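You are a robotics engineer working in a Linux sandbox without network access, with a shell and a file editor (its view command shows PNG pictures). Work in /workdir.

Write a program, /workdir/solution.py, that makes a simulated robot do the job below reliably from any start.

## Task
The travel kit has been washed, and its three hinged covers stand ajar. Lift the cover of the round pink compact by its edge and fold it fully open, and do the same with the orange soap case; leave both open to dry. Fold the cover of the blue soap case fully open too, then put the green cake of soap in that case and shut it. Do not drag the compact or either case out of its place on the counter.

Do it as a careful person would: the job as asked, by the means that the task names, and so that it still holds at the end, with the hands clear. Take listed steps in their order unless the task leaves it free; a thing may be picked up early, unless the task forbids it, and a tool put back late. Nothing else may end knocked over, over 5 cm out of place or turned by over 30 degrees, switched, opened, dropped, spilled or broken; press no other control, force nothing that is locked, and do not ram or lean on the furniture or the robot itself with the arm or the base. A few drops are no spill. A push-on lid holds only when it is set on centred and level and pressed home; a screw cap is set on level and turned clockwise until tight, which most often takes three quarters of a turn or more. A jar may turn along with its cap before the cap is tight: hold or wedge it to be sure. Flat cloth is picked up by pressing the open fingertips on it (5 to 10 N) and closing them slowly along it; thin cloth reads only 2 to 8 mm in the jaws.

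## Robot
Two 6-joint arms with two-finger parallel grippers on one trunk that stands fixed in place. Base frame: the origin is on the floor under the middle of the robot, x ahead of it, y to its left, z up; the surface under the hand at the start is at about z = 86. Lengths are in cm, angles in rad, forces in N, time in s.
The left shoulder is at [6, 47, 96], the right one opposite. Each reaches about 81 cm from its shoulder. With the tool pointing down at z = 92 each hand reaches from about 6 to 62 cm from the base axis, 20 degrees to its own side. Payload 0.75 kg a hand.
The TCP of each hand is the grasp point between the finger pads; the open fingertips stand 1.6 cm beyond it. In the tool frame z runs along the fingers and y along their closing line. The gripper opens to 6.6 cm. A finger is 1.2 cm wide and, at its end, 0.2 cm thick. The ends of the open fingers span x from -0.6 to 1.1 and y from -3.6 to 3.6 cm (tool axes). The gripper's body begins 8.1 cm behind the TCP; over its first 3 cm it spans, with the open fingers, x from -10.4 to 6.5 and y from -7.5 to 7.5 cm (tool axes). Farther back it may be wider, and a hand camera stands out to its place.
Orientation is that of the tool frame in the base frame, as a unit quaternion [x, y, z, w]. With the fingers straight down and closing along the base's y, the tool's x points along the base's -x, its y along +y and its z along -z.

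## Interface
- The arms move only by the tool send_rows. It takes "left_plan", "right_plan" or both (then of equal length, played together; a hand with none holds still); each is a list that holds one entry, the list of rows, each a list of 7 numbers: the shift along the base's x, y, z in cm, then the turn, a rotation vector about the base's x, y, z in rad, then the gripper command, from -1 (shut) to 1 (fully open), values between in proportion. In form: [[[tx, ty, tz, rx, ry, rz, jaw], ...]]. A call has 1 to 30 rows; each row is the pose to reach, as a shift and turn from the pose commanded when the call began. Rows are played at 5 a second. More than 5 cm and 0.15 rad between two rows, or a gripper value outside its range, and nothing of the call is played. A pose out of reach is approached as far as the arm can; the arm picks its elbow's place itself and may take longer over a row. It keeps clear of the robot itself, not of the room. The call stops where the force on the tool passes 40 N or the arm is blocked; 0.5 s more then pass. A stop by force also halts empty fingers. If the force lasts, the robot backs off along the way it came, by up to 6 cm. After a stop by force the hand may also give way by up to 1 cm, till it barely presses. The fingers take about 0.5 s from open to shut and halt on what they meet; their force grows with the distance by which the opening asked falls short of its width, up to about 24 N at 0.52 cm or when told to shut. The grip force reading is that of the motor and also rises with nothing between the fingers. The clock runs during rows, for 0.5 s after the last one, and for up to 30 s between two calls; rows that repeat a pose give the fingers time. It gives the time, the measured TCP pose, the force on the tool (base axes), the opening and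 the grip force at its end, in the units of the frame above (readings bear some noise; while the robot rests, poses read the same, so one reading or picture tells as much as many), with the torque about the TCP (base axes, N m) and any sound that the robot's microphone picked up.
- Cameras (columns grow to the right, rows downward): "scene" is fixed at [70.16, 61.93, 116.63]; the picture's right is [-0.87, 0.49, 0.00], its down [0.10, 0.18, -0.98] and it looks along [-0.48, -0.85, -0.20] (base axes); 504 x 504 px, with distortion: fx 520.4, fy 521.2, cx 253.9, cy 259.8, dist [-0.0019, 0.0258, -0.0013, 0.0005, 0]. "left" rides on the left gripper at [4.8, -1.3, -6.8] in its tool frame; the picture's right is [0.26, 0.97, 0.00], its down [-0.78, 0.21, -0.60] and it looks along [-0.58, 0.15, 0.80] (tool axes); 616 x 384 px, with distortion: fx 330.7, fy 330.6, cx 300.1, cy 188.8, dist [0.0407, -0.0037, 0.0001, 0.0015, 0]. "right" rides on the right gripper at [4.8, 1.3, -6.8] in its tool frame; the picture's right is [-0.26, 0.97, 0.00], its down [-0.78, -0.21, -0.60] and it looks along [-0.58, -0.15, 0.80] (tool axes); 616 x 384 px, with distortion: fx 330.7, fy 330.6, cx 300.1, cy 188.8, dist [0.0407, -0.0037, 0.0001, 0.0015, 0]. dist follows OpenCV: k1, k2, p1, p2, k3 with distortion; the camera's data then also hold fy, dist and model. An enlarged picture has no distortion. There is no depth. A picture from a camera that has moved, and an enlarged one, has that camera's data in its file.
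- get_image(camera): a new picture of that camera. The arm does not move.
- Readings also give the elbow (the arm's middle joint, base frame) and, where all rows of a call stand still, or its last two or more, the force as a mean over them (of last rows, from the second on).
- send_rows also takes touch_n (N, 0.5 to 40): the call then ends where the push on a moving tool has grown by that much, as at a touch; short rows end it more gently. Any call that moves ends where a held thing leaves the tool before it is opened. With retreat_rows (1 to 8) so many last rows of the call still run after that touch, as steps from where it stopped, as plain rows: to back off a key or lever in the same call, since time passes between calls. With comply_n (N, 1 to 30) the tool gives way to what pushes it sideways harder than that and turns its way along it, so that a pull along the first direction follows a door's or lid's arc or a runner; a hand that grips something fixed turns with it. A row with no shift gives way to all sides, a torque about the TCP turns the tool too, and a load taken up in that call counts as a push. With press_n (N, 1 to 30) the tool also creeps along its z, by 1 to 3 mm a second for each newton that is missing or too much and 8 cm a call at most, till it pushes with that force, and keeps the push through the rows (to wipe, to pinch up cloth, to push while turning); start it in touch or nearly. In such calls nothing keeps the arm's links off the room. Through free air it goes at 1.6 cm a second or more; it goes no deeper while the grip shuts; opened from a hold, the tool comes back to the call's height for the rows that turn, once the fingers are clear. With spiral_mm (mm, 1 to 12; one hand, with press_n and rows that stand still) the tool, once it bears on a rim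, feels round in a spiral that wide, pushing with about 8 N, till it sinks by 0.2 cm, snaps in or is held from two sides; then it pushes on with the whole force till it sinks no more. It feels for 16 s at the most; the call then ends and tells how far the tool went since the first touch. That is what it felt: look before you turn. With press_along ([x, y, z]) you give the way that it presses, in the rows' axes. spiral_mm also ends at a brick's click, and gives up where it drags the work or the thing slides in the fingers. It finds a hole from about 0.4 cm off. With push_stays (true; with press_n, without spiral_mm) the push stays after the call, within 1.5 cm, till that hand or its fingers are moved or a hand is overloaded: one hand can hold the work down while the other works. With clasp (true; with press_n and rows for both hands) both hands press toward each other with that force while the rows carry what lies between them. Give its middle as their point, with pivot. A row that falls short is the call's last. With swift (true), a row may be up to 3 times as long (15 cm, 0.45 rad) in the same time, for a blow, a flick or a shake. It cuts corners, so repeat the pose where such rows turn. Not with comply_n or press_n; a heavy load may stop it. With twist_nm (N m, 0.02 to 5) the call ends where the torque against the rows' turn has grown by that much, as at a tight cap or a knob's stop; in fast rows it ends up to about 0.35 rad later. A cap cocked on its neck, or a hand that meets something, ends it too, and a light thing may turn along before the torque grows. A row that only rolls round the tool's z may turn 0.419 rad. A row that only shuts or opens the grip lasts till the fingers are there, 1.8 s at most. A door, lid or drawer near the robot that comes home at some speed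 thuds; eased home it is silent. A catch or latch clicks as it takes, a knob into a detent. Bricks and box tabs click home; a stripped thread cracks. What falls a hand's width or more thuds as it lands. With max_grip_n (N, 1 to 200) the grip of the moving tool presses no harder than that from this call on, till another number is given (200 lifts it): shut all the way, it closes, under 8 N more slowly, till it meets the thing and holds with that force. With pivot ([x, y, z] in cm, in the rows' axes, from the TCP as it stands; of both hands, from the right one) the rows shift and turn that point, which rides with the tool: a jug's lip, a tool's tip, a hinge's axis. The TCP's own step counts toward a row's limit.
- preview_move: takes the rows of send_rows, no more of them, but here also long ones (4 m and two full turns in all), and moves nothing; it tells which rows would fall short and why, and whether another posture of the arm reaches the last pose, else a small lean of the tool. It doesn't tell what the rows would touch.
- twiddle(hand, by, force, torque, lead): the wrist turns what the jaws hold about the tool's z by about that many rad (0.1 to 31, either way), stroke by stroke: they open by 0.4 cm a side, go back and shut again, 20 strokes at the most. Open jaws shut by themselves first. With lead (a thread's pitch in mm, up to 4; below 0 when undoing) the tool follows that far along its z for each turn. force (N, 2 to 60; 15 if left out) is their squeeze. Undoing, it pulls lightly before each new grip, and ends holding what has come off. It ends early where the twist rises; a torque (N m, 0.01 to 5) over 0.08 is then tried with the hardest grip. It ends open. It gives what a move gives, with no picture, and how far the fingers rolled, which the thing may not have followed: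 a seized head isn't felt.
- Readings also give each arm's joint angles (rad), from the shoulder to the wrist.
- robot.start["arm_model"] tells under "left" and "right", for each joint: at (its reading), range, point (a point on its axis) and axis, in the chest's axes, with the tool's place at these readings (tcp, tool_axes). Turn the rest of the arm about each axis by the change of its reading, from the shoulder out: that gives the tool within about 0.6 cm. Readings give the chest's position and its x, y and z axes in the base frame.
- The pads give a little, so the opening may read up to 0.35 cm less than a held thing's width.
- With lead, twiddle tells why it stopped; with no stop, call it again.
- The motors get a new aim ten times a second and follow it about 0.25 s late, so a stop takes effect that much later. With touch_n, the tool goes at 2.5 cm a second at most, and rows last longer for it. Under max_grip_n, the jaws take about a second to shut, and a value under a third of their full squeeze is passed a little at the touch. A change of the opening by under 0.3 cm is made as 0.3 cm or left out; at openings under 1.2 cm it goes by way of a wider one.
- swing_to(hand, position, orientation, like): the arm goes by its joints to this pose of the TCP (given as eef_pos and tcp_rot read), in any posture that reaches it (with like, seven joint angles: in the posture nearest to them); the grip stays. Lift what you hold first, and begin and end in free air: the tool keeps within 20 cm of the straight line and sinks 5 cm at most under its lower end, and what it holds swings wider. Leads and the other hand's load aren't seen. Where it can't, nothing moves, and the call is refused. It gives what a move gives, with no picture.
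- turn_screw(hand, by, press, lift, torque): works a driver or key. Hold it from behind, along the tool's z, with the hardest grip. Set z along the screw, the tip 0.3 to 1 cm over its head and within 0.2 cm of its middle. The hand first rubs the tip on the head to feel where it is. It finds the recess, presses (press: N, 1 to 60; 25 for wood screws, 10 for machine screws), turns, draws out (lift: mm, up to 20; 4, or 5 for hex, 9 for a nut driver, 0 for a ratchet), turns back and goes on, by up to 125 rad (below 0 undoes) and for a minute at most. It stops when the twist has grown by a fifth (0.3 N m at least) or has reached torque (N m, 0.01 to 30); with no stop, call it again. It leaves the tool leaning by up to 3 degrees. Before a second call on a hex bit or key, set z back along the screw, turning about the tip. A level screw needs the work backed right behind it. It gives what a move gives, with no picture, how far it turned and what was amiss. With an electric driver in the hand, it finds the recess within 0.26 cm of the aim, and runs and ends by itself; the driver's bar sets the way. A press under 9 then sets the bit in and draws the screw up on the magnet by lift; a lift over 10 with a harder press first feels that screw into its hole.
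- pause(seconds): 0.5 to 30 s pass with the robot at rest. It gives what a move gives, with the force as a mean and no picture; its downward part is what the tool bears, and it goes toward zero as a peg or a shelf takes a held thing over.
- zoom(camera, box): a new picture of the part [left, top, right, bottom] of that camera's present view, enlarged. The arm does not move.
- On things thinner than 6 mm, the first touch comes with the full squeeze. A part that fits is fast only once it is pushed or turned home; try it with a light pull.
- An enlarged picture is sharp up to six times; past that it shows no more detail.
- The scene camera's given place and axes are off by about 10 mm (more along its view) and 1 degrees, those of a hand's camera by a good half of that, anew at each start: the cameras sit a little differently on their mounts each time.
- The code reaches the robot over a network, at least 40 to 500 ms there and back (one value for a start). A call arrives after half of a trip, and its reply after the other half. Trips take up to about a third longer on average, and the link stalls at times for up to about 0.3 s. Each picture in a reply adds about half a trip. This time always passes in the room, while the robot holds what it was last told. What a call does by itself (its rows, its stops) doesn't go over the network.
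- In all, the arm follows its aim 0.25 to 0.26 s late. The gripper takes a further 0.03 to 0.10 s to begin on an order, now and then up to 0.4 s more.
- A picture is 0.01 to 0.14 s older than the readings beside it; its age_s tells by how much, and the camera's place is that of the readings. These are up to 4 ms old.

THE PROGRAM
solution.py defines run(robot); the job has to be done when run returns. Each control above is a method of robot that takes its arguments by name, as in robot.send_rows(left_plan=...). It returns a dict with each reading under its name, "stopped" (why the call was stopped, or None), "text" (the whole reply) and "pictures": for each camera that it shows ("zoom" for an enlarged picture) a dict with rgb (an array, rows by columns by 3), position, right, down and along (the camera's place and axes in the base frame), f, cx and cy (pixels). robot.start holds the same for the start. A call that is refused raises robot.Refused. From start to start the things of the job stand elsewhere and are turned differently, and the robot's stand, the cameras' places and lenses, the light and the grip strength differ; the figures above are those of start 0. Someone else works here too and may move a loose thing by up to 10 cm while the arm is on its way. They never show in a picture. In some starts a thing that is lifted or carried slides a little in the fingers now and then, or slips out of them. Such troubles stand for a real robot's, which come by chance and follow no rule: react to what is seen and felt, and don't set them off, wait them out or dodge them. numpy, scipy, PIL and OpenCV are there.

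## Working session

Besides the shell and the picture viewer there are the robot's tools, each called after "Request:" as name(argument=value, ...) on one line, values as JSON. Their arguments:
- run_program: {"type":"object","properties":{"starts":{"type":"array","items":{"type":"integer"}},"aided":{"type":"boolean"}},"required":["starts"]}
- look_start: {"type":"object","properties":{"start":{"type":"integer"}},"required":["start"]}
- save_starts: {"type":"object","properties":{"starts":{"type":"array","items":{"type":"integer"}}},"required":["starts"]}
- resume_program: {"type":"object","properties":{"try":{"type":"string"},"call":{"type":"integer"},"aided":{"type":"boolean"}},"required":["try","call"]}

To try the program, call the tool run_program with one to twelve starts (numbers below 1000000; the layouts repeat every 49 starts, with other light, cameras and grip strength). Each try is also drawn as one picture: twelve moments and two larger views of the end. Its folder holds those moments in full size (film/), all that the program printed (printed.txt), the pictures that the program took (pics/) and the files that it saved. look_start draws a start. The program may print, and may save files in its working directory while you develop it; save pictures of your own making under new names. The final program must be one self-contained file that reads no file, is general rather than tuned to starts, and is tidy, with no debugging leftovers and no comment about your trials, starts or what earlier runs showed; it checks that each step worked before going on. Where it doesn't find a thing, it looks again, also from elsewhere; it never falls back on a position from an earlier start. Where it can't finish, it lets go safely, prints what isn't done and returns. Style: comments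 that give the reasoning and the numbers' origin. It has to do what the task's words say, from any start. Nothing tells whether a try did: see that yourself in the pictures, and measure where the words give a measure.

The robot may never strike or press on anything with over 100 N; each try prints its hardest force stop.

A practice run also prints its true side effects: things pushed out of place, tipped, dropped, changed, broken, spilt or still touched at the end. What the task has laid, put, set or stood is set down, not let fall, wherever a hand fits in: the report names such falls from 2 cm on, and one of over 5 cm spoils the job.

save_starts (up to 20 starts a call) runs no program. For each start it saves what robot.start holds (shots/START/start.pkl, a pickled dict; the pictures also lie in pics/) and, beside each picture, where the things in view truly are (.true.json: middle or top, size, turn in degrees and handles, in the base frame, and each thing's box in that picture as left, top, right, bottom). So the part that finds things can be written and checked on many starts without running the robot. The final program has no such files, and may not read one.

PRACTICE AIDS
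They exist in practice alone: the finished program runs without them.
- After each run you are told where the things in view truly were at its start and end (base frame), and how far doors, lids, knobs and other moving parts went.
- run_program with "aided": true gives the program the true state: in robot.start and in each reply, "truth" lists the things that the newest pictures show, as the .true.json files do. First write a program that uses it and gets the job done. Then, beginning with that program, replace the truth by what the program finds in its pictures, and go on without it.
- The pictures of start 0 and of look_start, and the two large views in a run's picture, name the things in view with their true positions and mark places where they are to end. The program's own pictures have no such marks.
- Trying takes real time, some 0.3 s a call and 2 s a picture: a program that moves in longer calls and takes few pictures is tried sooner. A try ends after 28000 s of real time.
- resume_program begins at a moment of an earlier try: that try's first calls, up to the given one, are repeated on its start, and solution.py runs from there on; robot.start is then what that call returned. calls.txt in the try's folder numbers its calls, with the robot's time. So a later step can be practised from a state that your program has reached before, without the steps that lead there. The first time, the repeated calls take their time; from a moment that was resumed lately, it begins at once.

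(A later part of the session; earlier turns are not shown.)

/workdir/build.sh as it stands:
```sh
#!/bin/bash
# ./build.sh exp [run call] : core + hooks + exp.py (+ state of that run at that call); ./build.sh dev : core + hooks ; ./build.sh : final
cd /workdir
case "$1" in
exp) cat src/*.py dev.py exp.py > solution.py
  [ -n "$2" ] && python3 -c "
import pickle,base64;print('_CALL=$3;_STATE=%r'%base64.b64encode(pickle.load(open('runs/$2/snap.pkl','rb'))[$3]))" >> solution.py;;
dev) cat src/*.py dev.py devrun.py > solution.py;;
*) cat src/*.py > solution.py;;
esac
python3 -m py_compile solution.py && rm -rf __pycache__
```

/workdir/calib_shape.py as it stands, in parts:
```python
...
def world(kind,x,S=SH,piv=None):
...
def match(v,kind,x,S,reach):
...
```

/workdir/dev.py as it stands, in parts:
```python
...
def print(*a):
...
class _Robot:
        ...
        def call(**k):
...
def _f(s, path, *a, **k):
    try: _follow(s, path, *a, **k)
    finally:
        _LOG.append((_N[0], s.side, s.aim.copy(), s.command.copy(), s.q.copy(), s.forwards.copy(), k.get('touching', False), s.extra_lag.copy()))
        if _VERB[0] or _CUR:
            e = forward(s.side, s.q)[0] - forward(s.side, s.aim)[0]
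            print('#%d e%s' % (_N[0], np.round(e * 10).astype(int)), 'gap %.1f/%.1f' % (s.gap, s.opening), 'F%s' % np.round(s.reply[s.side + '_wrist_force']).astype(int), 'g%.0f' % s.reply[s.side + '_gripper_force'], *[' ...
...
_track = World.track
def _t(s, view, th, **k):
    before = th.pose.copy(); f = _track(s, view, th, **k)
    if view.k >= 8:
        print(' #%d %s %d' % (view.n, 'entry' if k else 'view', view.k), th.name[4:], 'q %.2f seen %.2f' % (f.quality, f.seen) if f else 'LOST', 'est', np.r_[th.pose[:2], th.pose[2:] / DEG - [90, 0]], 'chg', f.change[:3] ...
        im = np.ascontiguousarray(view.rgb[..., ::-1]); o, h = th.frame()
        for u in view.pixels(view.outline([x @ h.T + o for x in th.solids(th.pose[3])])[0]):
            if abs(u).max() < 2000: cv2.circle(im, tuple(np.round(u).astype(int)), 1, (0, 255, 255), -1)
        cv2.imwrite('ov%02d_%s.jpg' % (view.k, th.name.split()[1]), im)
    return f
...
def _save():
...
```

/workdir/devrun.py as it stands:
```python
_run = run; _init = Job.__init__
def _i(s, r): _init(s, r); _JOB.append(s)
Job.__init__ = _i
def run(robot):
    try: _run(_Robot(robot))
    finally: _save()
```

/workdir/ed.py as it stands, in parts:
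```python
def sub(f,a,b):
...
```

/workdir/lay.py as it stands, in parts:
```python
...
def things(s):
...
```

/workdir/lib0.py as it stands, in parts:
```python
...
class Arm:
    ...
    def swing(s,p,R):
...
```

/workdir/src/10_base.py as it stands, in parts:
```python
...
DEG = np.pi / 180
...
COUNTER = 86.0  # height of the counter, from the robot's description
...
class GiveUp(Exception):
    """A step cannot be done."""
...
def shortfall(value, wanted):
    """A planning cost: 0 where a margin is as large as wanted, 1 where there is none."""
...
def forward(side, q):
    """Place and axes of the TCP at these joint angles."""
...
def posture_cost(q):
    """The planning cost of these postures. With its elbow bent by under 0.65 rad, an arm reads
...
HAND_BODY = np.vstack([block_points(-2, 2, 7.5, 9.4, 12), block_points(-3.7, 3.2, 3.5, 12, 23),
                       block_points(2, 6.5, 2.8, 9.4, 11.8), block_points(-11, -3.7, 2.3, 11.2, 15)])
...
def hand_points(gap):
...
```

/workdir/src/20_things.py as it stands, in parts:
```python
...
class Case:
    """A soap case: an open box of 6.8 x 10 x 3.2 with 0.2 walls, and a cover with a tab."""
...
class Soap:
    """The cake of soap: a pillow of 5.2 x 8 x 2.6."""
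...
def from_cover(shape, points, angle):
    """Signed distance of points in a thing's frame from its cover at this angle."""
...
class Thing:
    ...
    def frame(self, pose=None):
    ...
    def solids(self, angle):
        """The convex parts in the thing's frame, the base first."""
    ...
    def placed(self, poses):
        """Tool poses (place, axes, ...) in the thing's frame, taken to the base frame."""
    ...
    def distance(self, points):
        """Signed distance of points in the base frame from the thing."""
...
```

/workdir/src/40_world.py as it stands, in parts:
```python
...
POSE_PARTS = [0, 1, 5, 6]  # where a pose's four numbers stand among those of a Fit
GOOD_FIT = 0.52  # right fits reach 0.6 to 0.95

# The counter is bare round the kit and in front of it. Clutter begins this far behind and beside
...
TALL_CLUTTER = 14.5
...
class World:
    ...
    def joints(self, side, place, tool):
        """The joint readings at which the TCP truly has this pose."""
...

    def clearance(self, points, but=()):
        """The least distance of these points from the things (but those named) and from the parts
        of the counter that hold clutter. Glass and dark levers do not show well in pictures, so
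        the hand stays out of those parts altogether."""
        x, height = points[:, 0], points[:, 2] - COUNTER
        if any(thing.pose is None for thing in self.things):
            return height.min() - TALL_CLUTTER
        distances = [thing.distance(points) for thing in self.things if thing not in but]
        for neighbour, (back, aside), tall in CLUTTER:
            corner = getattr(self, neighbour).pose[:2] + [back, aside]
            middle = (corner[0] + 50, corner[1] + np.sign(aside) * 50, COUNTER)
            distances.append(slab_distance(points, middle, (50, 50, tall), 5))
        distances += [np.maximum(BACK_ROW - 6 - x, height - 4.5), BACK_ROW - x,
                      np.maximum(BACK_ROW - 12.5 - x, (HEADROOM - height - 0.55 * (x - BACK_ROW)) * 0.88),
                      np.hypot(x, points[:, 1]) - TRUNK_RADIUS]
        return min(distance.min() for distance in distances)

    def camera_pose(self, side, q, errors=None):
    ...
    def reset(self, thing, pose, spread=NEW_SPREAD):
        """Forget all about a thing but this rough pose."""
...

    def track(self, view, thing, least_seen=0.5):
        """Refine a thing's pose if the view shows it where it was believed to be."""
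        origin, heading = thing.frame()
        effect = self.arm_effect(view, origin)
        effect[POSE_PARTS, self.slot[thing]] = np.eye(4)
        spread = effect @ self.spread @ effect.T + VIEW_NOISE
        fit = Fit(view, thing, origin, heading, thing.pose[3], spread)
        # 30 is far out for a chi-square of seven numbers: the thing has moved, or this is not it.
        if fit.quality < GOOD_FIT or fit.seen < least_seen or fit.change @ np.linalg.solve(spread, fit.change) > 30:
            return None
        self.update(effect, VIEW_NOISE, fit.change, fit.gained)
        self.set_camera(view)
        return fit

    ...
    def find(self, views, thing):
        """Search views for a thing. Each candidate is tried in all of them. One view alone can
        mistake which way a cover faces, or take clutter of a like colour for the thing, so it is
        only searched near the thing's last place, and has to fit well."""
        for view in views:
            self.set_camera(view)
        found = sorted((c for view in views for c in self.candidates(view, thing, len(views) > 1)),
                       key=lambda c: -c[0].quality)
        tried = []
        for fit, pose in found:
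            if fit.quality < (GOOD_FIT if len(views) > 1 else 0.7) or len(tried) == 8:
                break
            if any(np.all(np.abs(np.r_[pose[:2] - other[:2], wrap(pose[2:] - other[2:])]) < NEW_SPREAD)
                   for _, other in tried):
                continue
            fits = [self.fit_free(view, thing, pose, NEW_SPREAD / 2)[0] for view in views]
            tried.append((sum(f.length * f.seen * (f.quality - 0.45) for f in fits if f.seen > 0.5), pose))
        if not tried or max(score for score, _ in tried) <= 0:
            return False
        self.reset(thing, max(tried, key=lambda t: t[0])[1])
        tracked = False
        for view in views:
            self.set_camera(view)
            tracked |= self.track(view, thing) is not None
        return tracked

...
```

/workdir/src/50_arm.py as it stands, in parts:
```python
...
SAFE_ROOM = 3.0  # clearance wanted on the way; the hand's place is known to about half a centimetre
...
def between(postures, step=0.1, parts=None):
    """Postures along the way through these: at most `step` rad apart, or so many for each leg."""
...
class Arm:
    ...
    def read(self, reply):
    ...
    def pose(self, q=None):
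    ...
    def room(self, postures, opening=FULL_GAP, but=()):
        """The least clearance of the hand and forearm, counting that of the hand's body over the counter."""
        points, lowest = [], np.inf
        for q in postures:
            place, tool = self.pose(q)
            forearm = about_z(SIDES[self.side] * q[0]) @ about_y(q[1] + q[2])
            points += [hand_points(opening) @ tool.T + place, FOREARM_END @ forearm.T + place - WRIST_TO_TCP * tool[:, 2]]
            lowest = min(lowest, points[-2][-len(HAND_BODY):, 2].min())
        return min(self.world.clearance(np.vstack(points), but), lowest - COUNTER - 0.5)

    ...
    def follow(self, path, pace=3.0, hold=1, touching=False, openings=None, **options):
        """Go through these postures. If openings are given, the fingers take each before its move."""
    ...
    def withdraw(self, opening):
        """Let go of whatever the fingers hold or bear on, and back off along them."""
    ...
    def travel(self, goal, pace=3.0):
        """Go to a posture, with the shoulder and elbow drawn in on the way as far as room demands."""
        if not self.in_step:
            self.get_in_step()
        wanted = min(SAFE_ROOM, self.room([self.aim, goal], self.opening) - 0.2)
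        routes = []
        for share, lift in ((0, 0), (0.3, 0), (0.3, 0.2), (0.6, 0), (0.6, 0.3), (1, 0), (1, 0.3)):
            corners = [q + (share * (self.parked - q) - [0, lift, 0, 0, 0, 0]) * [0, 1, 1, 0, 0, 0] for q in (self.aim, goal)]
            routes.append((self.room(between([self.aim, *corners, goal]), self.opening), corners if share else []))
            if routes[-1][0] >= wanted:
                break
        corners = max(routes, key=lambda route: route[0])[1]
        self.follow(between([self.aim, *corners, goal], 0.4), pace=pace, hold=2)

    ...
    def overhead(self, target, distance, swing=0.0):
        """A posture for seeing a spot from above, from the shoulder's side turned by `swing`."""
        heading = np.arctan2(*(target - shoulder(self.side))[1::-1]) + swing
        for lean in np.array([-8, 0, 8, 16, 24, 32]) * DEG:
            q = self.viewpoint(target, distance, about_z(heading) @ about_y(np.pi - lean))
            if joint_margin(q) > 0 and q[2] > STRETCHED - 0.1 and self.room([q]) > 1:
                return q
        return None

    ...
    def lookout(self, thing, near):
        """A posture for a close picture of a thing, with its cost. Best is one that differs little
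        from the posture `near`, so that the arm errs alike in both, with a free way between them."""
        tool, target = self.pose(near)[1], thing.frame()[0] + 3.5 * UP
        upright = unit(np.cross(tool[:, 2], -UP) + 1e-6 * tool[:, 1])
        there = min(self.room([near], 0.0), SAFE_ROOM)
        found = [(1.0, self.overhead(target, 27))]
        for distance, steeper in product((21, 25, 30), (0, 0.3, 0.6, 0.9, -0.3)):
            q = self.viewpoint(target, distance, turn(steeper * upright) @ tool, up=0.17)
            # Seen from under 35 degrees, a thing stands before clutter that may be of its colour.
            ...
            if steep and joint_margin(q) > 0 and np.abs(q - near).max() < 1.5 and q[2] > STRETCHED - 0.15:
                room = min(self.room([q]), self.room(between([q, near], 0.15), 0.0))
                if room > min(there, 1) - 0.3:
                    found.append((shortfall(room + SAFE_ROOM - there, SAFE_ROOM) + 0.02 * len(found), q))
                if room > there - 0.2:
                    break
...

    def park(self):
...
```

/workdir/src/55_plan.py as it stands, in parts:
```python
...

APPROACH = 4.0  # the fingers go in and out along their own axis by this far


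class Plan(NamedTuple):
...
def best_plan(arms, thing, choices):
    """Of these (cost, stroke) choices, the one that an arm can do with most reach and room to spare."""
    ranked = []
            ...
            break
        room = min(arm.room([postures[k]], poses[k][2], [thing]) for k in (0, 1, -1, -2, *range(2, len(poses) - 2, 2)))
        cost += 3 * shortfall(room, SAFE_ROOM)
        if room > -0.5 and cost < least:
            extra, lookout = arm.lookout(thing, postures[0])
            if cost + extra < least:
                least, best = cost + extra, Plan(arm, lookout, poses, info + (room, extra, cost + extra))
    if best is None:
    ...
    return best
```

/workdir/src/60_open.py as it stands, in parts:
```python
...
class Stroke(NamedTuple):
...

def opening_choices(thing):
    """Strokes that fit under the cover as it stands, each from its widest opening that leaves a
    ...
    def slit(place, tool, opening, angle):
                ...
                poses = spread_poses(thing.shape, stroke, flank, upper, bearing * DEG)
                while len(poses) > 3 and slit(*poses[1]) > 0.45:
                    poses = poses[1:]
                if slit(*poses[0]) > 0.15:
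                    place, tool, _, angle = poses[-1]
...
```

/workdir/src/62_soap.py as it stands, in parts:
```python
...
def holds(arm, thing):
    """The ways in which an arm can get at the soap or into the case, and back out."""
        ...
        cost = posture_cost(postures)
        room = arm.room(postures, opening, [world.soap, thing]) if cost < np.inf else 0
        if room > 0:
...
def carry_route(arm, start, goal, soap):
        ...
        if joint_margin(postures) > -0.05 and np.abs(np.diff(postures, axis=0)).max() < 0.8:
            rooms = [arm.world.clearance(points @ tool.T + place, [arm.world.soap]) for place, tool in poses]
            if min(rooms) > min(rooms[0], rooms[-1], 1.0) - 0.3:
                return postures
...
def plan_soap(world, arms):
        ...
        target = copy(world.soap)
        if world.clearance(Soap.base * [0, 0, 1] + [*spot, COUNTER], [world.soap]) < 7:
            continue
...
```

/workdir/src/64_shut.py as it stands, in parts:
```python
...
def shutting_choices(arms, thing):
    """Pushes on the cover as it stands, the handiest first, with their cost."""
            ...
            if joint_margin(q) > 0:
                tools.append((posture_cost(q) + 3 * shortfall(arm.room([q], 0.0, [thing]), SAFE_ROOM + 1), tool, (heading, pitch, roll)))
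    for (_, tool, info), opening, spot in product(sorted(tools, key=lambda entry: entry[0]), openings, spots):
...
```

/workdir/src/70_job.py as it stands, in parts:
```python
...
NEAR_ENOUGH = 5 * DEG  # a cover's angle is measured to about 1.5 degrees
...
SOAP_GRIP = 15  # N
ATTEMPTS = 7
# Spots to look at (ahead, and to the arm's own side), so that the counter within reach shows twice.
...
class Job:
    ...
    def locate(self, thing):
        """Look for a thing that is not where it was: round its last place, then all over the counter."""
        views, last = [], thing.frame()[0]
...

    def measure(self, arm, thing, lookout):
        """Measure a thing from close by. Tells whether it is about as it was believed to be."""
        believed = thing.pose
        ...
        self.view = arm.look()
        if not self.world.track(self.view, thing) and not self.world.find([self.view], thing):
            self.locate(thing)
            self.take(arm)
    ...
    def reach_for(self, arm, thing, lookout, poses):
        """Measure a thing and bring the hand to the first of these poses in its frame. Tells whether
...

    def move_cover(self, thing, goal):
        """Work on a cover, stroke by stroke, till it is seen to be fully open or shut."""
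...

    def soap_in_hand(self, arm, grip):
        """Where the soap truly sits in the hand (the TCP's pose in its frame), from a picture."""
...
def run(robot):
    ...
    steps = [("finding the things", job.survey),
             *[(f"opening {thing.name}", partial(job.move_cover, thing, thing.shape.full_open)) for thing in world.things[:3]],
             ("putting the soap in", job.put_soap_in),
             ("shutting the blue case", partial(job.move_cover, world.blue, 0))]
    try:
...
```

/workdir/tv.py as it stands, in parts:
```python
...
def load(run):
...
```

```bash
cd /workdir && cat > hist.py <<'E'
"""hist.py RUNDIR : every change of the true poses, by call"""
import pickle,sys,glob,numpy as np
d=glob.glob('runs/'+sys.argv[1])[0];A=pickle.load(open(d+'/all.pkl','rb'));last={}
lo,hi=(int(sys.argv[2]),int(sys.argv[3])) if len(sys.argv)>3 else (0,9999)
want=sys.argv[4] if len(sys.argv)>4 else ''
for n,f,t,T in A:
    for o in T or []:
        nm=o['name']
        if not any(k in nm for k in('soap','compact')): continue
        p=np.array(o.get('pivot',o['centre']));ks=[k for k in last if k[0]==nm]
        k=min(ks,key=lambda k:np.linalg.norm(last[k][0]-p),default=None)
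        if k is None or (nm.startswith('soap case') and len(ks)<2 and np.linalg.norm(last[k][0]-p)>6): k=(nm,len(ks));last[k]=(p,o);continue
        p0,o0=last[k]
        if np.linalg.norm(p-p0)>0.45 or abs(o.get('now',0)-o0.get('now',0))>2 or abs((o.get('yaw',0)-o0.get('yaw',0)+180)%360-180)>3:
            if lo<=n<=hi and want in nm: print(n,f,t,k,o0['centre'],o0.get('now',o0.get('yaw')),'>',o['centre'],o.get('now',o.get('yaw')))
            last[k]=(p,o)
E
python3 hist.py 028_start11 40 90; echo; python3 hist.py 028_start8 100 150 cake;python3 hist.py 028_start10 100 150 cake; echo; sed -n '/^plan blue case left/,/^plan blue case right/p' runs/028_start8/dev.log | head -12| cut -c1-190
```

```text
53 send_rows 120.5 ('soap case lid', 1) [33.5, 8.0, 91.5] 29.8 > [34.7, 7.6, 92.3] 49.6
53 send_rows 120.5 ('soap case', 1) [32.8, 8.0, 87.6] -90.0 > [33.1, 7.6, 87.6] -91.0
54 send_rows 122.1 ('soap case lid', 1) [34.7, 7.6, 92.3] 49.6 > [34.9, 7.6, 92.4] 53.0
55 send_rows 123.8 ('soap case lid', 1) [34.9, 7.6, 92.4] 53.0 > [35.1, 7.6, 92.5] 56.4
56 send_rows 125.5 ('soap case lid', 1) [35.1, 7.6, 92.5] 56.4 > [35.3, 7.6, 92.6] 60.7
71 send_rows 149.9 ('soap case lid', 1) [35.3, 7.6, 92.6] 60.7 > [37.1, 7.9, 92.7] 94.5
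72 send_rows 153.0 ('soap case lid', 1) [37.1, 7.9, 92.7] 94.5 > [38.7, 7.9, 91.8] 124.4
73 send_rows 154.7 ('soap case lid', 0) [44.3, 3.5, 91.5] 29.8 > [45.3, 3.3, 91.3] 25.5
73 send_rows 154.7 ('soap case lid', 1) [38.7, 7.9, 91.8] 124.4 > [39.1, 7.7, 91.5] 130.0
73 send_rows 154.7 ('soap case', 0) [43.7, 3.2, 87.6] -65.0 > [44.8, 3.2, 87.6] -70.0
74 send_rows 156.4 ('soap case lid', 0) [45.3, 3.3, 91.3] 25.5 > [45.8, 3.2, 91.1] 21.5
74 send_rows 156.4 ('soap case', 0) [44.8, 3.2, 87.6] -70.0 > [45.4, 3.1, 87.6] -73.0
75 send_rows 157.9 ('soap case', 1) [33.1, 7.6, 87.6] -91.0 > [33.2, 8.0, 87.8] -91.0

140 send_rows 312.5 ('cake of soap', 0) [35.3, 1.8, 87.3] 179.0 > [41.2, 6.9, 87.3] 180.0
123 send_rows 256.7 ('cake of soap', 0) [41.7, -23.0, 87.3] -32.0 > [37.1, -19.3, 87.3] -35.0
143 send_rows 293.0 ('cake of soap', 0) [37.1, -19.3, 87.3] -35.0 > [37.0, -19.5, 91.5] -34.0
144 send_rows 297.3 ('cake of soap', 0) [37.0, -19.5, 91.5] -34.0 > [53.0, -18.0, 91.7] 27.0
145 send_rows 300.5 ('cake of soap', 0) [53.0, -18.0, 91.7] 27.0 > [63.2, -17.1, 91.6] 66.0
147 send_rows 302.7 ('cake of soap', 0) [63.2, -17.1, 91.6] 66.0 > [63.3, -16.8, 90.1] 66.0
149 send_rows 305.3 ('cake of soap', 0) [63.3, -16.8, 90.1] 66.0 > [63.4, -16.9, 89.3] 66.0
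150 send_rows 307.2 ('cake of soap', 0) [63.4, -16.9, 89.3] 66.0 > [63.4, -17.0, 87.7] 66.0

plan blue case left [  5.     1.     1.   124.     0.75   0.09   0.11   0.02   3.73]
#102 e[1 1 2] gap 6.6/6.6 F[10  1  8] g0 53.3 8.8 87.6 29 0 64.5 |
#104 e[ 1  0 -2] gap 6.6/6.6 F[-11  15  -6] g0 53.3 8.8 87.6 29 0 64.5 |
 #105 view 20 blue case q 0.77 seen 1.00 est [52.77  9.05 29.1  64.23] chg [-0.01  0.06 -0.02] true [53.3, 8.8, 87.6, 29.0, 0, 64.5]
#107 e[ 0  0 -3] gap 1.3/1.3 F[ 1 -3  4] g0 53.6 7.3 87.6 44 0 54.9 |
 #108 entry 21 blue case LOST est [52.77  9.05 29.1  64.23] chg  true [53.6, 7.3, 87.6, 44.0, 0, 54.9]
#109 e[-1  0  3] gap 1.3/1.3 F[ 3 -5 -6] g0 53.7 7.4 87.6 43 0 54.9 |
 #111 view 22 blue case LOST est [52.77  9.05 29.1  64.23] chg  true [53.7, 7.4, 87.6, 43.0, 0, 54.9]
 #111 view 22 blue case q 0.81 seen 1.00 est [53.16  7.59 42.91 54.7 ] chg [ 0.01 -0.03  0.05] true [53.7, 7.4, 87.6, 43.0, 0, 54.9]
plan blue case right [ 5.    1.    1.   68.    0.8   0.36  3.88  0.02  0.63]
plan blue case left [120.    69.   -20.     0.     0.     0.81   0.81   0.06   1.51   1.     2.53]
#202 e[ 1 -2  0] gap 6.5/6.6 F[ 9 -1  8] g0 53.1 7.7 87.6 40 0 129.9 |
```

```bash
cd /workdir && cat > tk.py <<'E'
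import pickle,sys,glob,re
exec(''.join(open(f).read() for f in sorted(glob.glob('src/*.py'))))
X=[];Y=[]
for d in glob.glob('runs/02[3-8]_*'):
    LOG,_=pickle.load(open(d+'/log.pkl','rb'));F={}
    for l in open(d+'/dev.log'):
        m=re.match(r'#(\d+) e.*F\[(.*?)\]',l)
        if m: F[int(m[1])]=np.array(m[2].split(),float)
    for a,b in zip(LOG,LOG[1:]):
        if a[1]==b[1] and b[6] and not a[6] and a[0] in F and b[0] in F and np.abs(a[4]-b[4]).max()<0.06:
            J=np.array([(forward(b[1],b[4]+1e-4*e)[0]-forward(b[1],b[4])[0])/1e-4 for e in np.eye(6)])
            X.append(J@(F[b[0]]-F[a[0]])/100);Y.append(((b[4]-b[3])-(a[4]-a[3]))/DEG)
X=np.array(X);Y=np.array(Y);print(len(X))
for j in range(6):
    c=X[:,j]@Y[:,j]/max(X[:,j]@X[:,j],1e-9);print(j,'deg/Nm %.3f'%c,'rms tau %.2f'%X[:,j].std(),'res %.2f of %.2f'%((Y[:,j]-c*X[:,j]).std(),np.sqrt((Y[:,j]**2).mean())))
E
python3 tk.py
```

```text
53
0 deg/Nm 0.002 rms tau 2.39 res 0.08 of 0.08
1 deg/Nm 0.115 rms tau 2.35 res 0.44 of 0.91
2 deg/Nm 0.120 rms tau 3.32 res 0.29 of 1.10
3 deg/Nm 0.270 rms tau 1.71 res 0.31 of 0.57
4 deg/Nm -0.009 rms tau 2.28 res 0.27 of 0.29
5 deg/Nm 0.000 rms tau 0.00 res 0.32 of 0.33
```

```bash
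cd /workdir
cat > tcol.py <<'E'
import pickle,sys,time,glob
exec(''.join(open(f).read() for f in sorted(glob.glob('src/*.py'))))
L=pickle.load(open('layouts.pkl','rb'))
def pts(th,a):
    o,h=th.frame();P=np.vstack([np.vstack([p*(1-s)+np.roll(p,1,0)*s for s in np.linspace(0,0.9,10)]) for p in th.solids(a)[1:]]);return P@h.T+o
for s in range(49):
    W=World();o=L[s]
    for k,a in(('compact',50),('orange',29.8),('blue',29.8),('soap',0)): W.reset(getattr(W,k),[*o[k][:2],(o[k][2]+90)*DEG,a*DEG])
    out=[]
    for k in('compact','orange','blue'):
        th=getattr(W,k);A=np.linspace(th.pose[3],th.shape.full_open,21)
        for ot in W.things:
            if ot is th: continue
            d=np.array([ot.distance(pts(th,a)).min() for a in A])
            if d.min()<1.0: out.append('%s>%s %.1f at %.0f (first<0.2: %s)'%(k,ot.name[4:],d.min(),A[d.argmin()]/DEG,(A[d<0.2][:1]/DEG).round()))
        th.pose[3]=th.shape.full_open;W.reset(th,th.pose)
    if out: print(s,*out,sep='  ')
E
python3 tcol.py
```

```text
9  orange>blue case 0.9 at 130 (first<0.2: [])  blue>orange case 0.8 at 30 (first<0.2: [])
11  orange>blue case -0.1 at 130 (first<0.2: [125.])  blue>orange case -0.5 at 30 (first<0.2: [30.])
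29  orange>blue case 0.8 at 130 (first<0.2: [])  blue>orange case -0.4 at 70 (first<0.2: [50.])
37  blue>orange case 0.8 at 130 (first<0.2: [])
```

View /workdir/runs/028_start11/ov16_orange.jpg

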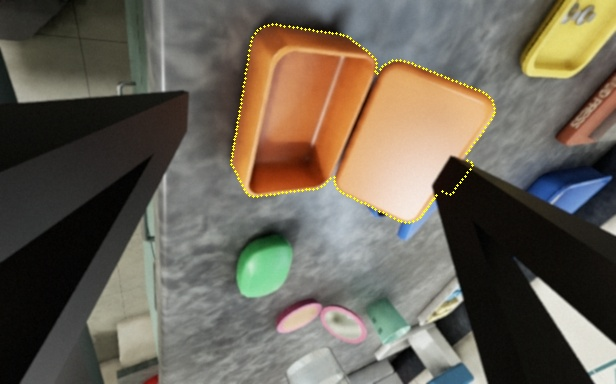

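```bash
cd /workdir && cat >> tcol.py <<'E'
for s in (9,11,29,37):
    W=World();o=L[s]
    for k,a in(('compact',125),('orange',29.8),('blue',29.8),('soap',0)): W.reset(getattr(W,k),[*o[k][:2],(o[k][2]+90)*DEG,a*DEG])
    out=[]
    for a in range(90,131,5):
        W.orange.pose[3]=a*DEG;out.append('%d:%.1f'%(a,min(W.orange.distance(pts(W.blue,b*DEG)).min() for b in range(0,131,5))))
    print(s,o['orange'],o['blue'],*out)
E
python3 tcol.py | tail -4; cat tplan.py
```

```text
9 (24.1, 13.0, -90.0) (35.5, 6.2, -116.0) 90:3.1 95:3.0 100:2.9 105:2.7 110:2.5 115:2.1 120:1.7 125:1.3 130:0.8
11 (32.8, 8.0, -90.0) (43.7, 3.2, -65.0) 90:1.7 95:1.6 100:1.5 105:1.3 110:1.0 115:0.7 120:0.3 125:-0.2 130:-0.5
29 (39.0, 13.0, -90.0) (50.6, 4.6, -21.0) 90:2.8 95:2.4 100:2.0 105:1.5 110:1.0 115:0.5 120:0.1 125:-0.1 130:-0.4
37 (22.9, 13.0, -90.0) (37.2, 0.1, 62.0) 90:4.0 95:3.6 100:3.2 105:2.8 110:2.4 115:2.0 120:1.5 125:1.1 130:0.8
import pickle,sys,time,glob
exec(''.join(open(f).read() for f in sorted(glob.glob('src/*.py'))))
np.set_printoptions(precision=2,suppress=True,linewidth=200)
L=pickle.load(open('layouts.pkl','rb'))
class R: start=pickle.load(open('shots/0/start.pkl','rb'))
for s in [int(a) for a in sys.argv[1:]]:
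    J=Job(R);W=J.world;o=L[s];line='%2d'%s
    for k,a in(('compact',50),('orange',29.8),('blue',29.8),('soap',0)): W.reset(getattr(W,k),[*o[k][:2],(o[k][2]+90)*DEG,a*DEG])
    for th in W.things[:3]:
        while th.pose[3]<th.shape.full_open:
            try: arm,lk,st,info=best_plan(J.arms,th,opening_choices(th))
            except GiveUp as e:
                line+=' | %s FAIL at %.0f'%(th.name[4],th.pose[3]/DEG)
                th.pose[3]=66*DEG if th.pose[3]<0.6 else th.shape.full_open;continue
            line+=' | %s%d b%d'%(arm.side[0],info[0],info[3])+(' r%.1f'%info[6])*int(info[6]<1.5)+(' e%.2f'%info[4])*int(info[4]<0.7)+(' j%.1f'%info[5])*int(info[5]>0.5)+(' x%.1f'%info[7])*int(info[7]>0.5);th.pose[3]=min(st[-1][3]+DEG,th.shape.full_open)
    print(line,flush=True)
```

```bash
cd /workdir && (python3 tsoap.py $(seq 0 48) > v/tsoap.txt 2>&1 &) ; cat > tpath.py <<'E'
import pickle,sys,glob,re
exec(''.join(open(f).read() for f in sorted(glob.glob('src/*.py'))))
np.set_printoptions(precision=2,suppress=True,linewidth=200)
d='runs/028_start8';LOG,V=pickle.load(open(d+'/log.pkl','rb'));v=[v for v in V if v['n']==108][0]
class R: start=pickle.load(open('shots/0/start.pkl','rb'))
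J=Job(R);W=J.world;W.state=v['state']
for t,p in zip(W.things,v['poses']): t.pose=p
a,b=[[e for e in LOG if e[0]==n][0][2] for n in (104,107)];arm=J.arms[0];print(a,b)
for q in between([a,b],0.06):
    p,T=arm.pose(q);P=hand_points(1.3)@T.T+p;dd=W.blue.distance(P);print('%.2f %.2f'%(arm.room([q],1.3),dd.min()),hand_points(1.3)[dd.argmin()],end='; ')
E
python3 tpath.py
```

```text
[ 0.93  0.38  1.06 -0.28  1.56  0.16] [ 1.13  0.81  1.2  -1.29  1.25  0.91]
9.67 11.35 [-0.3 -0.8  1.6]; 8.48 10.05 [-0.3 -0.8  1.6]; 7.39 8.82 [-0.3 -0.8  1.6]; 6.43 7.65 [-0.3 -0.8  1.6]; 5.63 6.54 [-0.3 -0.8  1.6]; 5.02 5.47 [-0.3 -0.8  1.6]; 4.46 4.46 [-0.3 -0.8  1.6]; 3.47 3.47 [-0.3 -0.8  1.6]; 2.53 2.53 [-0.3 -0.8  1.6]; 1.62 1.62 [-0.3 -0.8  1.6]; 0.82 0.82 [-0.3 -0.8  1.6]; 0.52 0.52 [-0.3  -0.67  1.6 ]; 0.02 0.02 [-0.3  0.8  1.6]; 0.11 0.11 [-0.3  0.8  1.6]; 0.60 0.60 [0.69 0.8  1.6 ]; 0.91 1.52 [0.79 0.96 1.25]; 0.25 2.50 [0.98 1.29 0.55]; 
```

```bash
cd /workdir && cat > tq.py <<'E'
import glob,re,sys,numpy as np,collections
H=collections.defaultdict(list)
for d in sorted(glob.glob('runs/%s_*'%sys.argv[1])):
    for l in open(d+'/dev.log'):
        m=re.match(r' #\d+ (view|entry) (\d+) (\w+).* q ([\d.]+) seen ([\d.]+) est \[(.*?)\].*true (\[.*\])',l)
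        if m:
            e=np.array(m[6].split(),float);t=np.array(eval(m[7]));soap=m[3]=='soap';dy=(e[2]-t[3]+90)%180-90
            bad=np.hypot(*(e[:2]-t[:2]))>1.2 or abs(dy)>(12 if m[3]=='pink' else 5) or abs(e[3]-t[5])>5
            H[m[1],m[3]].append(float(m[4]))
            if bad: print('BAD',d[5:],l[:150].strip())
for k,v in sorted(H.items()): print(k,len(v),np.percentile(v,[0,5,10,25,50]).round(2))
E
python3 tq.py '02[38]'
```

```text
BAD 023_start2 #182 view 28 blue case q 0.60 seen 1.00 est [ 61.3   16.02 164.49 129.54] chg [0.06 0.04 0.09] true [61.1, 14.9, 87.6, 151.0, 0, 129.6]
BAD 023_start2 #186 view 30 blue case q 0.55 seen 1.00 est [ 61.37  16.   164.58 129.36] chg [0.04 0.01 0.06] true [61.1, 14.9, 87.6, 151.0, 0, 129.6]
BAD 023_start2 #199 view 35 blue case q 0.57 seen 1.00 est [ 61.5   15.87 163.99 129.19] chg [-0.04 -0.02  0.04] true [61.1, 14.9, 87.6, 151.0, 0, 129.6]
BAD 023_start2 #212 view 40 blue case q 0.56 seen 1.00 est [ 61.5   15.93 164.65 129.36] chg [0.03 0.03 0.01] true [61.1, 14.9, 87.6, 151.0, 0, 129.6]
BAD 028_start2 #74 view 16 orange case q 0.54 seen 0.92 est [ 39.36  33.09 -89.82 127.56] chg [ 0.09 -0.02 -0.1 ] true [39.8, 33.0, 87.6, -90.0, 0, 52.0]
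('entry', 'blue') 42 [0.54 0.63 0.73 0.8  0.87]
('entry', 'orange') 28 [0.67 0.7  0.74 0.79 0.83]
('entry', 'pink') 14 [0.64 0.65 0.69 0.75 0.76]
('entry', 'soap') 18 [0.61 0.69 0.7  0.72 0.77]
('view', 'blue') 171 [0.55 0.64 0.69 0.76 0.83]
('view', 'orange') 60 [0.54 0.72 0.77 0.78 0.84]
('view', 'pink') 32 [0.73 0.74 0.75 0.76 0.78]
('view', 'soap') 44 [0.63 0.67 0.7  0.76 0.82]
```

```bash
cd /workdir && python3 - <<'E'
from ed import sub
sub('40_world.py','''    def clearance(self, points, but=()):
        """The least distance of these points from the things (but those named) and from the parts
        of the counter that hold clutter. Glass and dark levers do not show well in pictures, so
        the hand stays out of those parts altogether."""
        x, height = points[:, 0], points[:, 2] - COUNTER
        if any(thing.pose is None for thing in self.things):
            return height.min() - TALL_CLUTTER
        distances = [thing.distance(points) for thing in self.things if thing not in but]
        for neighbour''','''    def clearance(self, points, but=()):
        """The least distance of these points from the things (but those named), and that from the
        parts of the counter that hold clutter. Glass and dark levers do not show well in pictures,
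        so the hand stays out of those parts altogether."""
        x, height = points[:, 0], points[:, 2] - COUNTER
        if any(thing.pose is None for thing in self.things):
            return np.full(2, height.min() - TALL_CLUTTER)
        distances = []
        for neighbour''')
sub('40_world.py','''        return min(distance.min() for distance in distances)
''','''        return np.array([min(thing.distance(points).min() for thing in self.things if thing not in but), np.min(distances)])

    def free_angle(self, thing):
        """How far a cover can open and still leave the blue case's cover room to swing."""
        origin, heading = self.blue.frame()
        sweep = np.vstack([part for angle in np.linspace(0, Case.full_open, 27) for part in self.blue.solids(angle)[1:]])
        sweep = np.vstack([sweep, between(sweep, parts=4)]) @ heading.T + origin
        origin, heading = thing.frame()
        for angle in np.arange(thing.shape.full_open, 90 * DEG, -5 * DEG):
            # A stroke that ends short of the hinge's stop ends less exactly, and needs more room.
            if from_cover(thing.shape, (sweep - origin) @ heading, angle).min() > (0.4 if angle == thing.shape.full_open else 1.1):
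                break
        return angle
''')
sub('40_world.py','''GOOD_FIT = 0.52  # right fits reach 0.6 to 0.95
''','''FAIR_FIT, GOOD_FIT = 0.52, 0.66  # right fits mostly reach 0.7; a base that fits without its cover, up to 0.6
''')
sub('40_world.py','def track(self, view, thing, least_seen=0.5):','def track(self, view, thing, least_quality=FAIR_FIT, least_seen=0.5):')
sub('40_world.py','if fit.quality < GOOD_FIT or fit.seen','if fit.quality < least_quality or fit.seen')
sub('40_world.py','(GOOD_FIT if len(views) > 1 else 0.7)','(FAIR_FIT if len(views) > 1 else GOOD_FIT)')
sub('50_arm.py','''        """The least clearance of the hand and forearm, counting that of the hand's body over the counter."""
        points, lowest = [], np.inf''','''        """The least clearances of the hand and forearm: from the things, from clutter and from the
        counter. The fingers are let 2 cm nearer to the counter than the hand's body."""
        points, lowest = [], np.inf''')
sub('50_arm.py','''            lowest = min(lowest, points[-2][-len(HAND_BODY):, 2].min())
        return min(self.world.clearance(np.vstack(points), but), lowest - COUNTER - 0.5)''','''            lowest = min(lowest, points[-2][-len(HAND_BODY):, 2].min(), points[-2][:, 2].min() + 2)
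        return np.r_[self.world.clearance(np.vstack(points), but), lowest - COUNTER - 0.5]''')
sub('50_arm.py','wanted = min(SAFE_ROOM, self.room([self.aim, goal], self.opening) - 0.2)','wanted = np.minimum(SAFE_ROOM, self.room([self.aim, goal], self.opening) - 0.2)')
sub('50_arm.py','''            routes.append((self.room(between([self.aim, *corners, goal]), self.opening), corners if share else []))
            if routes[-1][0] >= wanted:''','''            spare = min(self.room(between([self.aim, *corners, goal], 0.06), self.opening) - wanted)
            routes.append((spare, corners if share else []))
            if spare >= 0:''')
sub('50_arm.py','and self.room([q]) > 1:','and min(self.room([q])) > 1:')
sub('50_arm.py','there = min(self.room([near], 0.0), SAFE_ROOM)','there = np.minimum(self.room([near], 0.0), SAFE_ROOM)')
sub('50_arm.py','''                room = min(self.room([q]), self.room(between([q, near], 0.15), 0.0))
                if room > min(there, 1) - 0.3:
                    found.append((shortfall(room + SAFE_ROOM - there, SAFE_ROOM) + 0.02 * len(found), q))
                if room > there - 0.2:''','''                room = np.minimum(self.room([q]), self.room(between([q, near]), 0.0))
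                if min(room - np.minimum(there, 1.5)) > -0.3:
                    found.append((shortfall(min(room - there) + SAFE_ROOM, SAFE_ROOM) + 0.02 * len(found), q))
                if min(room - there) > -0.2:''')
sub('55_plan.py','''        room = min(arm.room([postures[k]], poses[k][2], [thing]) for k in (0, 1, -1, -2, *range(2, len(poses) - 2, 2)))
        cost += 3 * shortfall(room, SAFE_ROOM)
        if room > -0.5 and cost < least:''','''        room = np.min([arm.room([postures[k]], poses[k][2], [thing]) for k in (0, 1, -1, -2, *range(2, len(poses) - 2, 2))], 0)
        cost += 3 * shortfall(min(room), SAFE_ROOM)
        if np.all(room > LEAST_ROOM) and cost < least:''')
sub('55_plan.py','info + (room, extra,','info + (min(room), extra,')
sub('55_plan.py','''axis by this far
''','''axis by this far
LEAST_ROOM = np.array([0.3, -0.5, 0])  # the clutter's parts of the counter are drawn generously
''')
sub('62_soap.py','room = arm.room(postures, opening, [world.soap, thing]) if','room = min(arm.room(postures, opening, [world.soap, thing])) if')
sub('62_soap.py','''            rooms = [arm.world.clearance(points @ tool.T + place, [arm.world.soap]) for place, tool in poses]
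            if min(rooms) > min(rooms[0], rooms[-1], 1.0) - 0.3:''','''            rooms = np.array([arm.world.clearance(points @ tool.T + place, [arm.world.soap]) for place, tool in poses])
            if np.all(rooms > np.minimum(rooms[[0, -1]].min(0), 1.0) - 0.3):''')
sub('62_soap.py','if world.clearance(Soap.base * [0, 0, 1] + [*spot, COUNTER], [world.soap]) < 7:','if min(world.clearance(Soap.base * [0, 0, 1] + [*spot, COUNTER], [world.soap])) < 7:')
sub('64_shut.py','shortfall(arm.room([q], 0.0, [thing]), SAFE_ROOM + 1)','shortfall(min(arm.room([q], 0.0, [thing])), SAFE_ROOM + 1)')
sub('60_open.py','def opening_choices(thing):','def opening_choices(thing, goal):')
sub('60_open.py','''                while len(poses) > 3 and slit(*poses[1]) > 0.45:
                    poses = poses[1:]
                if slit(*poses[0]) > 0.15:''','''                if goal < thing.shape.full_open:
                    poses = poses[:3] + [pose for pose in poses[3:] if pose[3] < goal]
                while len(poses) > 3 and slit(*poses[1]) > 0.45:
                    poses = poses[1:]
                if slit(*poses[0]) > 0.15:''')
sub('70_job.py','''    def measure(self, arm, thing, lookout):
        """Measure a thing from close by. Tells whether it is about as it was believed to be."""''','''    def measure(self, arm, thing, lookout, touched=False):
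        """Measure a thing from close by. Tells whether it is about as it was believed to be. Once it
        was touched, its cover may stand at any angle."""''')
sub('70_job.py','''        if not self.world.track(self.view, thing) and not self.world.find([self.view], thing):
''','''        if (touched or not self.world.track(self.view, thing, GOOD_FIT)) and not self.world.find([self.view], thing):
''')
s=open('src/70_job.py').read()
a=s.index('    def move_cover(self');b=s.index('    def soap_in_hand(self')
s=s[:a]+'''    def stands_at(self, thing, goal):
        if goal:  # only a stroke against the hinge's stop ends at an exact angle
            return thing.pose[3] > goal - (NEAR_ENOUGH if goal == thing.shape.full_open else 15 * DEG)
        # A cover that only rests on its catch stands 2.5 degrees open: the click tells better.
        return thing.pose[3] < (NEAR_ENOUGH if any(arm.clicked for arm in self.arms) else 1 * DEG)

    def move_cover(self, thing, goal):
        """Work on a cover, stroke by stroke, till it is seen to stand at this angle."""
        for _ in range(ATTEMPTS):
            if self.stands_at(thing, goal):
                return
            choices = opening_choices(thing, goal) if goal else islice(shutting_choices(self.arms, thing), 300)
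            arm, lookout, poses, info = best_plan(self.arms, thing, choices)
            print('plan', thing.name[4:], arm.side, np.round(info, 2))
            if self.reach_for(arm, thing, lookout, poses):
                try:
                    (self.spread if goal else self.push)(arm, thing.placed(poses))
                except Blocked:
                    arm.withdraw(0)
                self.world.reset(thing, [*thing.pose[:3], min(poses[-1][3], thing.shape.full_open)])
                self.measure(arm, thing, lookout, touched=True)
        if not self.stands_at(thing, goal):
            raise GiveUp(f"the cover of {thing.name} stays at {thing.pose[3] / DEG:.0f} degrees")

    def open_cover(self, thing):
        """Fold a cover fully open, or for now as far as it keeps out of the blue cover's way."""
        self.move_cover(thing, Case.full_open if thing is self.world.blue else self.world.free_angle(thing))

    def leave_open(self):
        """Make sure that the two covers stand fully open in the end."""
        for thing in self.world.things[:2]:
            self.locate(thing)
            self.move_cover(thing, thing.shape.full_open)

'''+s[b:]
s=s.replace('''partial(job.move_cover, thing, thing.shape.full_open)) for thing in world.things[:3]],''','''partial(job.open_cover, thing)) for thing in world.things[:3]],''')
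s=s.replace('''world.blue, 0))]''','''world.blue, 0)),
             ("checking the open covers", job.leave_open)]''').replace('ATTEMPTS = 7','ATTEMPTS = 8')
s=s.replace('''"""Look for a thing that is not where it was: round its last place, then all over the counter."""''','''"""Look for a thing afresh: round its last place, then all over the counter."""''')
open('src/70_job.py','w').write(s)
s=open('dev.py').read()
s=s.replace("k.get('touching', False), s.extra_lag.copy()))","k.get('touching', False), s.extra_lag.copy(), s.reply[s.side + '_wrist_force'], s.reply[s.side + '_moment']))")
s=s.replace("def _t(s, view, th, **k):","def _t(s, view, th, *a, **k):").replace("f = _track(s, view, th, **k)","f = _track(s, view, th, *a, **k)")
open('dev.py','w').write(s)
s=open('tplan.py').read()
s=s.replace("        while th.pose[3]<th.shape.full_open:","        goal=th.shape.full_open if th is W.blue else W.free_angle(th);line+=' G%.0f'%(goal/DEG)*int(goal<th.shape.full_open)\n        while not J.stands_at(th,goal):").replace("opening_choices(th)","opening_choices(th,goal)")
open('tplan.py','w').write(s)
E
sleep 200; cat v/tsoap.txt | awk 'length>48 || /FAIL/'; wc -l v/tsoap.txt
```

```text
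7 | r c0.0 p8 r0 > p8 r0 h1.3 via 38 -12 | l c1.2 p48 r0 > p40 r8 h3.2 1s
17 FAIL 16s
26 | r c0.0 p8 r0 > p8 r0 h1.3 via 38 -12 | l c1.3 p48 r0 > p48 r8 h3.4 1s
28 | r c2.8 p-40 r0 > p-32 r0 h1.6 via 38 0 | l c1.0 p32 r0 > p40 r8 h3.2 2s
29 | r c0.0 p8 r0 > p8 r0 h1.3 via 34 -8 | l c2.1 p24 r0 > p16 r16 h3.4 2s
48 | r c0.1 p-16 r0 > p-16 r0 h1.3 via 38 -4 | l c2.9 p24 r0 > p8 r24 h3.8 5s
49 v/tsoap.txt
```

```bash
cd /workdir && cat > tsoap2.py <<'E'
import pickle,sys,time,glob
exec(''.join(open(f).read() for f in sorted(glob.glob('src/*.py'))))
np.set_printoptions(precision=1,suppress=True,linewidth=200)
L=pickle.load(open('layouts.pkl','rb'))
class R: start=pickle.load(open('shots/0/start.pkl','rb'))
rng=np.random.default_rng(1);n=bad=0;print(L[17])
for s in list(range(49))*3:
    J=Job(R);W=J.world;o=L[s]
    for k,a in(('compact',125),('orange',130),('blue',130),('soap',0)): W.reset(getattr(W,k),[*o[k][:2],(o[k][2]+90)*DEG,a*DEG])
    p0=W.soap.pose.copy()
    for _ in range(50):
        a=rng.uniform(0,7);p=p0+[*(rng.uniform(4,10)*np.array([np.cos(a),np.sin(a)])),0,0];W.reset(W.soap,p);oo,h=W.soap.frame()
        c=W.clearance(Soap.base@h.T+oo,[W.soap])
        if c[0]>1.0 and p[0]>18: break
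    n+=1
    if not any(holds(a,W.soap) for a in J.arms): bad+=1;print(s,p[:2],c,end='; ')
print(bad,n)
E
python3 tsoap2.py; python3 tplan.py 9 11 29 37 8 20 28 33 38 40 42 43 47 48
```

```text
{'compact': (45.0, -9.0, -90), 'soap': (30.3, 7.3, 89.0), 'blue': (41.4, 10.0, 81.0), 'orange': (35.0, 24.0, -90.0), 'other': [('stud tray', [53.9, 28.0, 86.7], [12.0, 9.0, 1.4], -90.0), ('tailor chalk', [49.9, 40.9, 86.3], [3.7, 3.5, 0.7], 20.0), ('measuring jug', [54.9, -34.1, 93.2], [17.3, 12.0, 14.5], -60.0)]}
28 [44.1  7. ] [ 2.2 19.7]; 14 [31.6 -7.6] [ 2.8 23.7]; 2 147
 9 | r0 b44 | l1 b28 | l3 b0 | r1 b42 | r6 b40
11 | r0 b50 G105 | l0 b6 | l3 b0 | r1 b70 | r4 b56
29 | r0 b56 G105 | l0 b6 | l3 b6 | r0 b0 | r4 b35 r0.5 e0.37
37 | r0 b50 | l1 b28 | l3 b0 | r1 b35 | r4 b42
 8 | r0 b56 | l0 b6 | l3 b6 | r1 b49 | r5 b89 r0.8
20 | r0 b56 | l0 b6 | l3 b0 | b FAIL at 30 | l5 b54 r1.2 e0.61
28 | r0 b62 | l0 b12 | l3 b6 | l2 b95 r0.7 | r5 b96 r0.4 e0.39 x1.0
33 | r0 b56 | l0 b6 | l3 b0 | b FAIL at 30 | r5 b47 r0.3 e0.35 x1.0
38 | r0 b62 | l0 b12 | l3 b6 | l2 b100 r0.5 e0.54 | r6 b47
40 | r0 b62 | l0 b12 | l3 b6 | r2 b75 r0.9 j0.8 | r6 b68
42 | r0 b50 | l0 b6 | l3 b0 | l0 b18 | l4 b28 r0.6 e0.45
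43 | r0 b62 | l0 b6 | l3 b6 | b FAIL at 30 | l6 b124 r1.3
47 | r0 b62 | l0 b6 | l3 b6 | l0 b0 r0.9 e0.69 | l6 b54 r0.5
48 | r0 b62 | l0 b12 | l3 b6 | b FAIL at 30 | r6 b117 r0.4 e0.47 j0.7 x1.0
```

```bash
cd /workdir && cat > t8.py <<'E'
import pickle,sys,time,glob
exec(''.join(open(f).read() for f in sorted(glob.glob('src/*.py'))))
np.set_printoptions(precision=2,suppress=True,linewidth=200)
L=pickle.load(open('layouts.pkl','rb'))
class R: start=pickle.load(open('shots/0/start.pkl','rb'))
for s in [int(a) for a in sys.argv[1:]]:
    J=Job(R);W=J.world;o=L[s];print(s,{k:v for k,v in o.items() if k!='other'},[x[1][:2] for x in o['other'] if x[0]=='stud tray'])
    for k,a in(('compact',125),('orange',130),('blue',29.8),('soap',0)): W.reset(getattr(W,k),[*o[k][:2],(o[k][2]+90)*DEG,a*DEG])
    th=W.blue;out=[]
    for (c,poses,info),arm in product(opening_choices(th,130*DEG),J.arms):
        Q=np.array([arm.joints(p,t) for p,t,_,_ in th.placed(poses)]);pc=posture_cost(Q);jerk=np.abs(np.diff(Q[1:-1],axis=0)).max()
        if pc<30 and jerk<0.8:
            room=np.min([arm.room([Q[k]],poses[k][2],[th]) for k in range(len(Q))],0);out.append((min(room),arm.side[0],info,room,round(pc,1)))
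    for x in sorted(out,key=lambda x:-x[0])[:4]: print('  ',*x[1:])
E
python3 t8.py 20 33 43 48
```

```text
20 {'compact': (50.5, -20.0, -90), 'soap': (39.4, -12.9, -43.0), 'blue': (52.6, -8.1, 131.0), 'orange': (40.5, 13.0, -90.0)} [[53.9, 23.0]]
   l (1, -1, -1, 56) [0.1  7.61 2.53] 1.6
   l (1, -1, -1, 70) [-0.13  8.18  2.01] 0.1
   l (1, -1, -1, 49) [-0.21  7.03  2.77] 5.8
   l (1, -1, -1, 63) [-0.41  7.56  2.28] 0.3
33 {'compact': (49.5, -20.0, -90), 'soap': (31.5, -13.2, -12.0), 'blue': (57.0, -8.6, 72.0), 'orange': (39.5, 13.0, -90.0)} [[53.9, 23.0]]
   r (1, 1, -1, 63) [0.06 1.25 2.12] 5.2
   r (1, 1, 1, 63) [0.03 1.08 2.28] 6.2
   r (2, 1, 1, 90) [-0.26  0.21  1.  ] 0.0
   r (1, 1, -1, 70) [-0.26  0.75  1.84] 1.0
43 {'compact': (45.0, -9.2, -90), 'soap': (34.9, 7.7, -89.0), 'blue': (52.9, 12.4, 65.0), 'orange': (35.0, 23.8, -90.0)} [[53.9, 28.0]]
   r (2, 1, 1, 80) [0.17 6.52 1.49] 7.6
   r (2, 1, 1, 75) [0.15 6.64 1.71] 15.7
   r (2, 1, 1, 85) [0.12 6.51 1.25] 4.0
   r (2, 1, 1, 90) [-0.22  6.86  1.  ] 2.1
48 {'compact': (51.6, -10.0, -90), 'soap': (40.9, -6.7, -109.0), 'blue': (58.2, 10.1, 69.0), 'orange': (41.6, 23.0, -90.0)} [[53.9, 33.0]]
   r (2, 1, 1, 95) [-0.24  4.97  0.75] 14.9
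   r (2, 1, 1, 100) [-0.24  5.16  0.49] 8.6
```

```bash
cd /workdir && python3 - <<'E'
s=open('t8.py').read()
s=s.replace("out.append((min(room),arm.side[0],info,room,round(pc,1)))","""w=min((t.distance(P).min(),k,t.name[4:8],(P[t.distance(P).argmin()]-p)@T,P[t.distance(P).argmin()]-[0,0,86]) for k in range(len(Q)) for p,T in [arm.pose(Q[k])] for P in [hand_points(poses[k][2])@T.T+p] for t in W.things if t is not th);out.append((min(room),arm.side[0],info,room,round(pc,1),*w[1:]))""").replace('[:4]: print','[:2]: print').replace("print(s,{k:v for k,v in o.items() if k!='other'},[x[1][:2] for x in o['other'] if x[0]=='stud tray'])","print(s)")
open('t8.py','w').write(s)
E
python3 t8.py 20 33 43 48
```

```text
20
   l (1, -1, -1, 56) [0.1  7.61 2.53] 1.6 0 oran [ 5.   2.8 -7.8] [48.1   8.62  8.45]
   l (1, -1, -1, 70) [-0.13  8.18  2.01] 0.1 0 oran [  2.    7.5 -10.4] [48.92 12.72  7.78]
33
   r (1, 1, -1, 63) [0.06 1.25 2.12] 5.2 1 pink [-2.64  0.46 -4.9 ] [ 57.37 -18.55   6.19]
   r (1, 1, 1, 63) [0.03 1.08 2.28] 6.2 11 pink [ 6.5 -2.8 -7.8] [ 55.92 -23.17   5.21]
43
   r (2, 1, 1, 80) [0.17 6.52 1.49] 7.6 1 pink [  2.   -7.5 -10.4] [51.61 -5.85  5.02]
   r (2, 1, 1, 75) [0.15 6.64 1.71] 15.7 0 pink [ 2.  -7.5 -7.8] [52.53 -6.98  6.09]
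48
   r (2, 1, 1, 95) [-0.24  4.97  0.75] 14.9 10 pink [ 2.  -7.5 -9.1] [57.47 -9.81  3.85]
   r (2, 1, 1, 100) [-0.24  5.16  0.49] 8.6 10 pink [ -0.67  -7.5  -10.4 ] [ 58.31 -11.09   5.06]
```

```bash
cd /workdir && cat > exp.py <<'E'
def run(robot):
    try:
        J = Job(_Robot(robot)); arm = J.arms[1]; J.arms[0].park(); arm.park(); rng = np.random.default_rng(0)
        for base in ([0.6, -0.3, 1.9, 0.5, 1.0, 0.3], [0.5, 0.2, 1.2, -0.6, 0.7, -0.4], [0.3, -0.1, 1.5, 1.3, 0.9, 1.0]):
            base = np.array(base); arm.follow([base])
            for _ in range(14): arm.follow([base + rng.uniform(-0.05, 0.05, 6)], hold=4)
    finally: _save()
E
./build.sh exp
```

```text
(no output)
```

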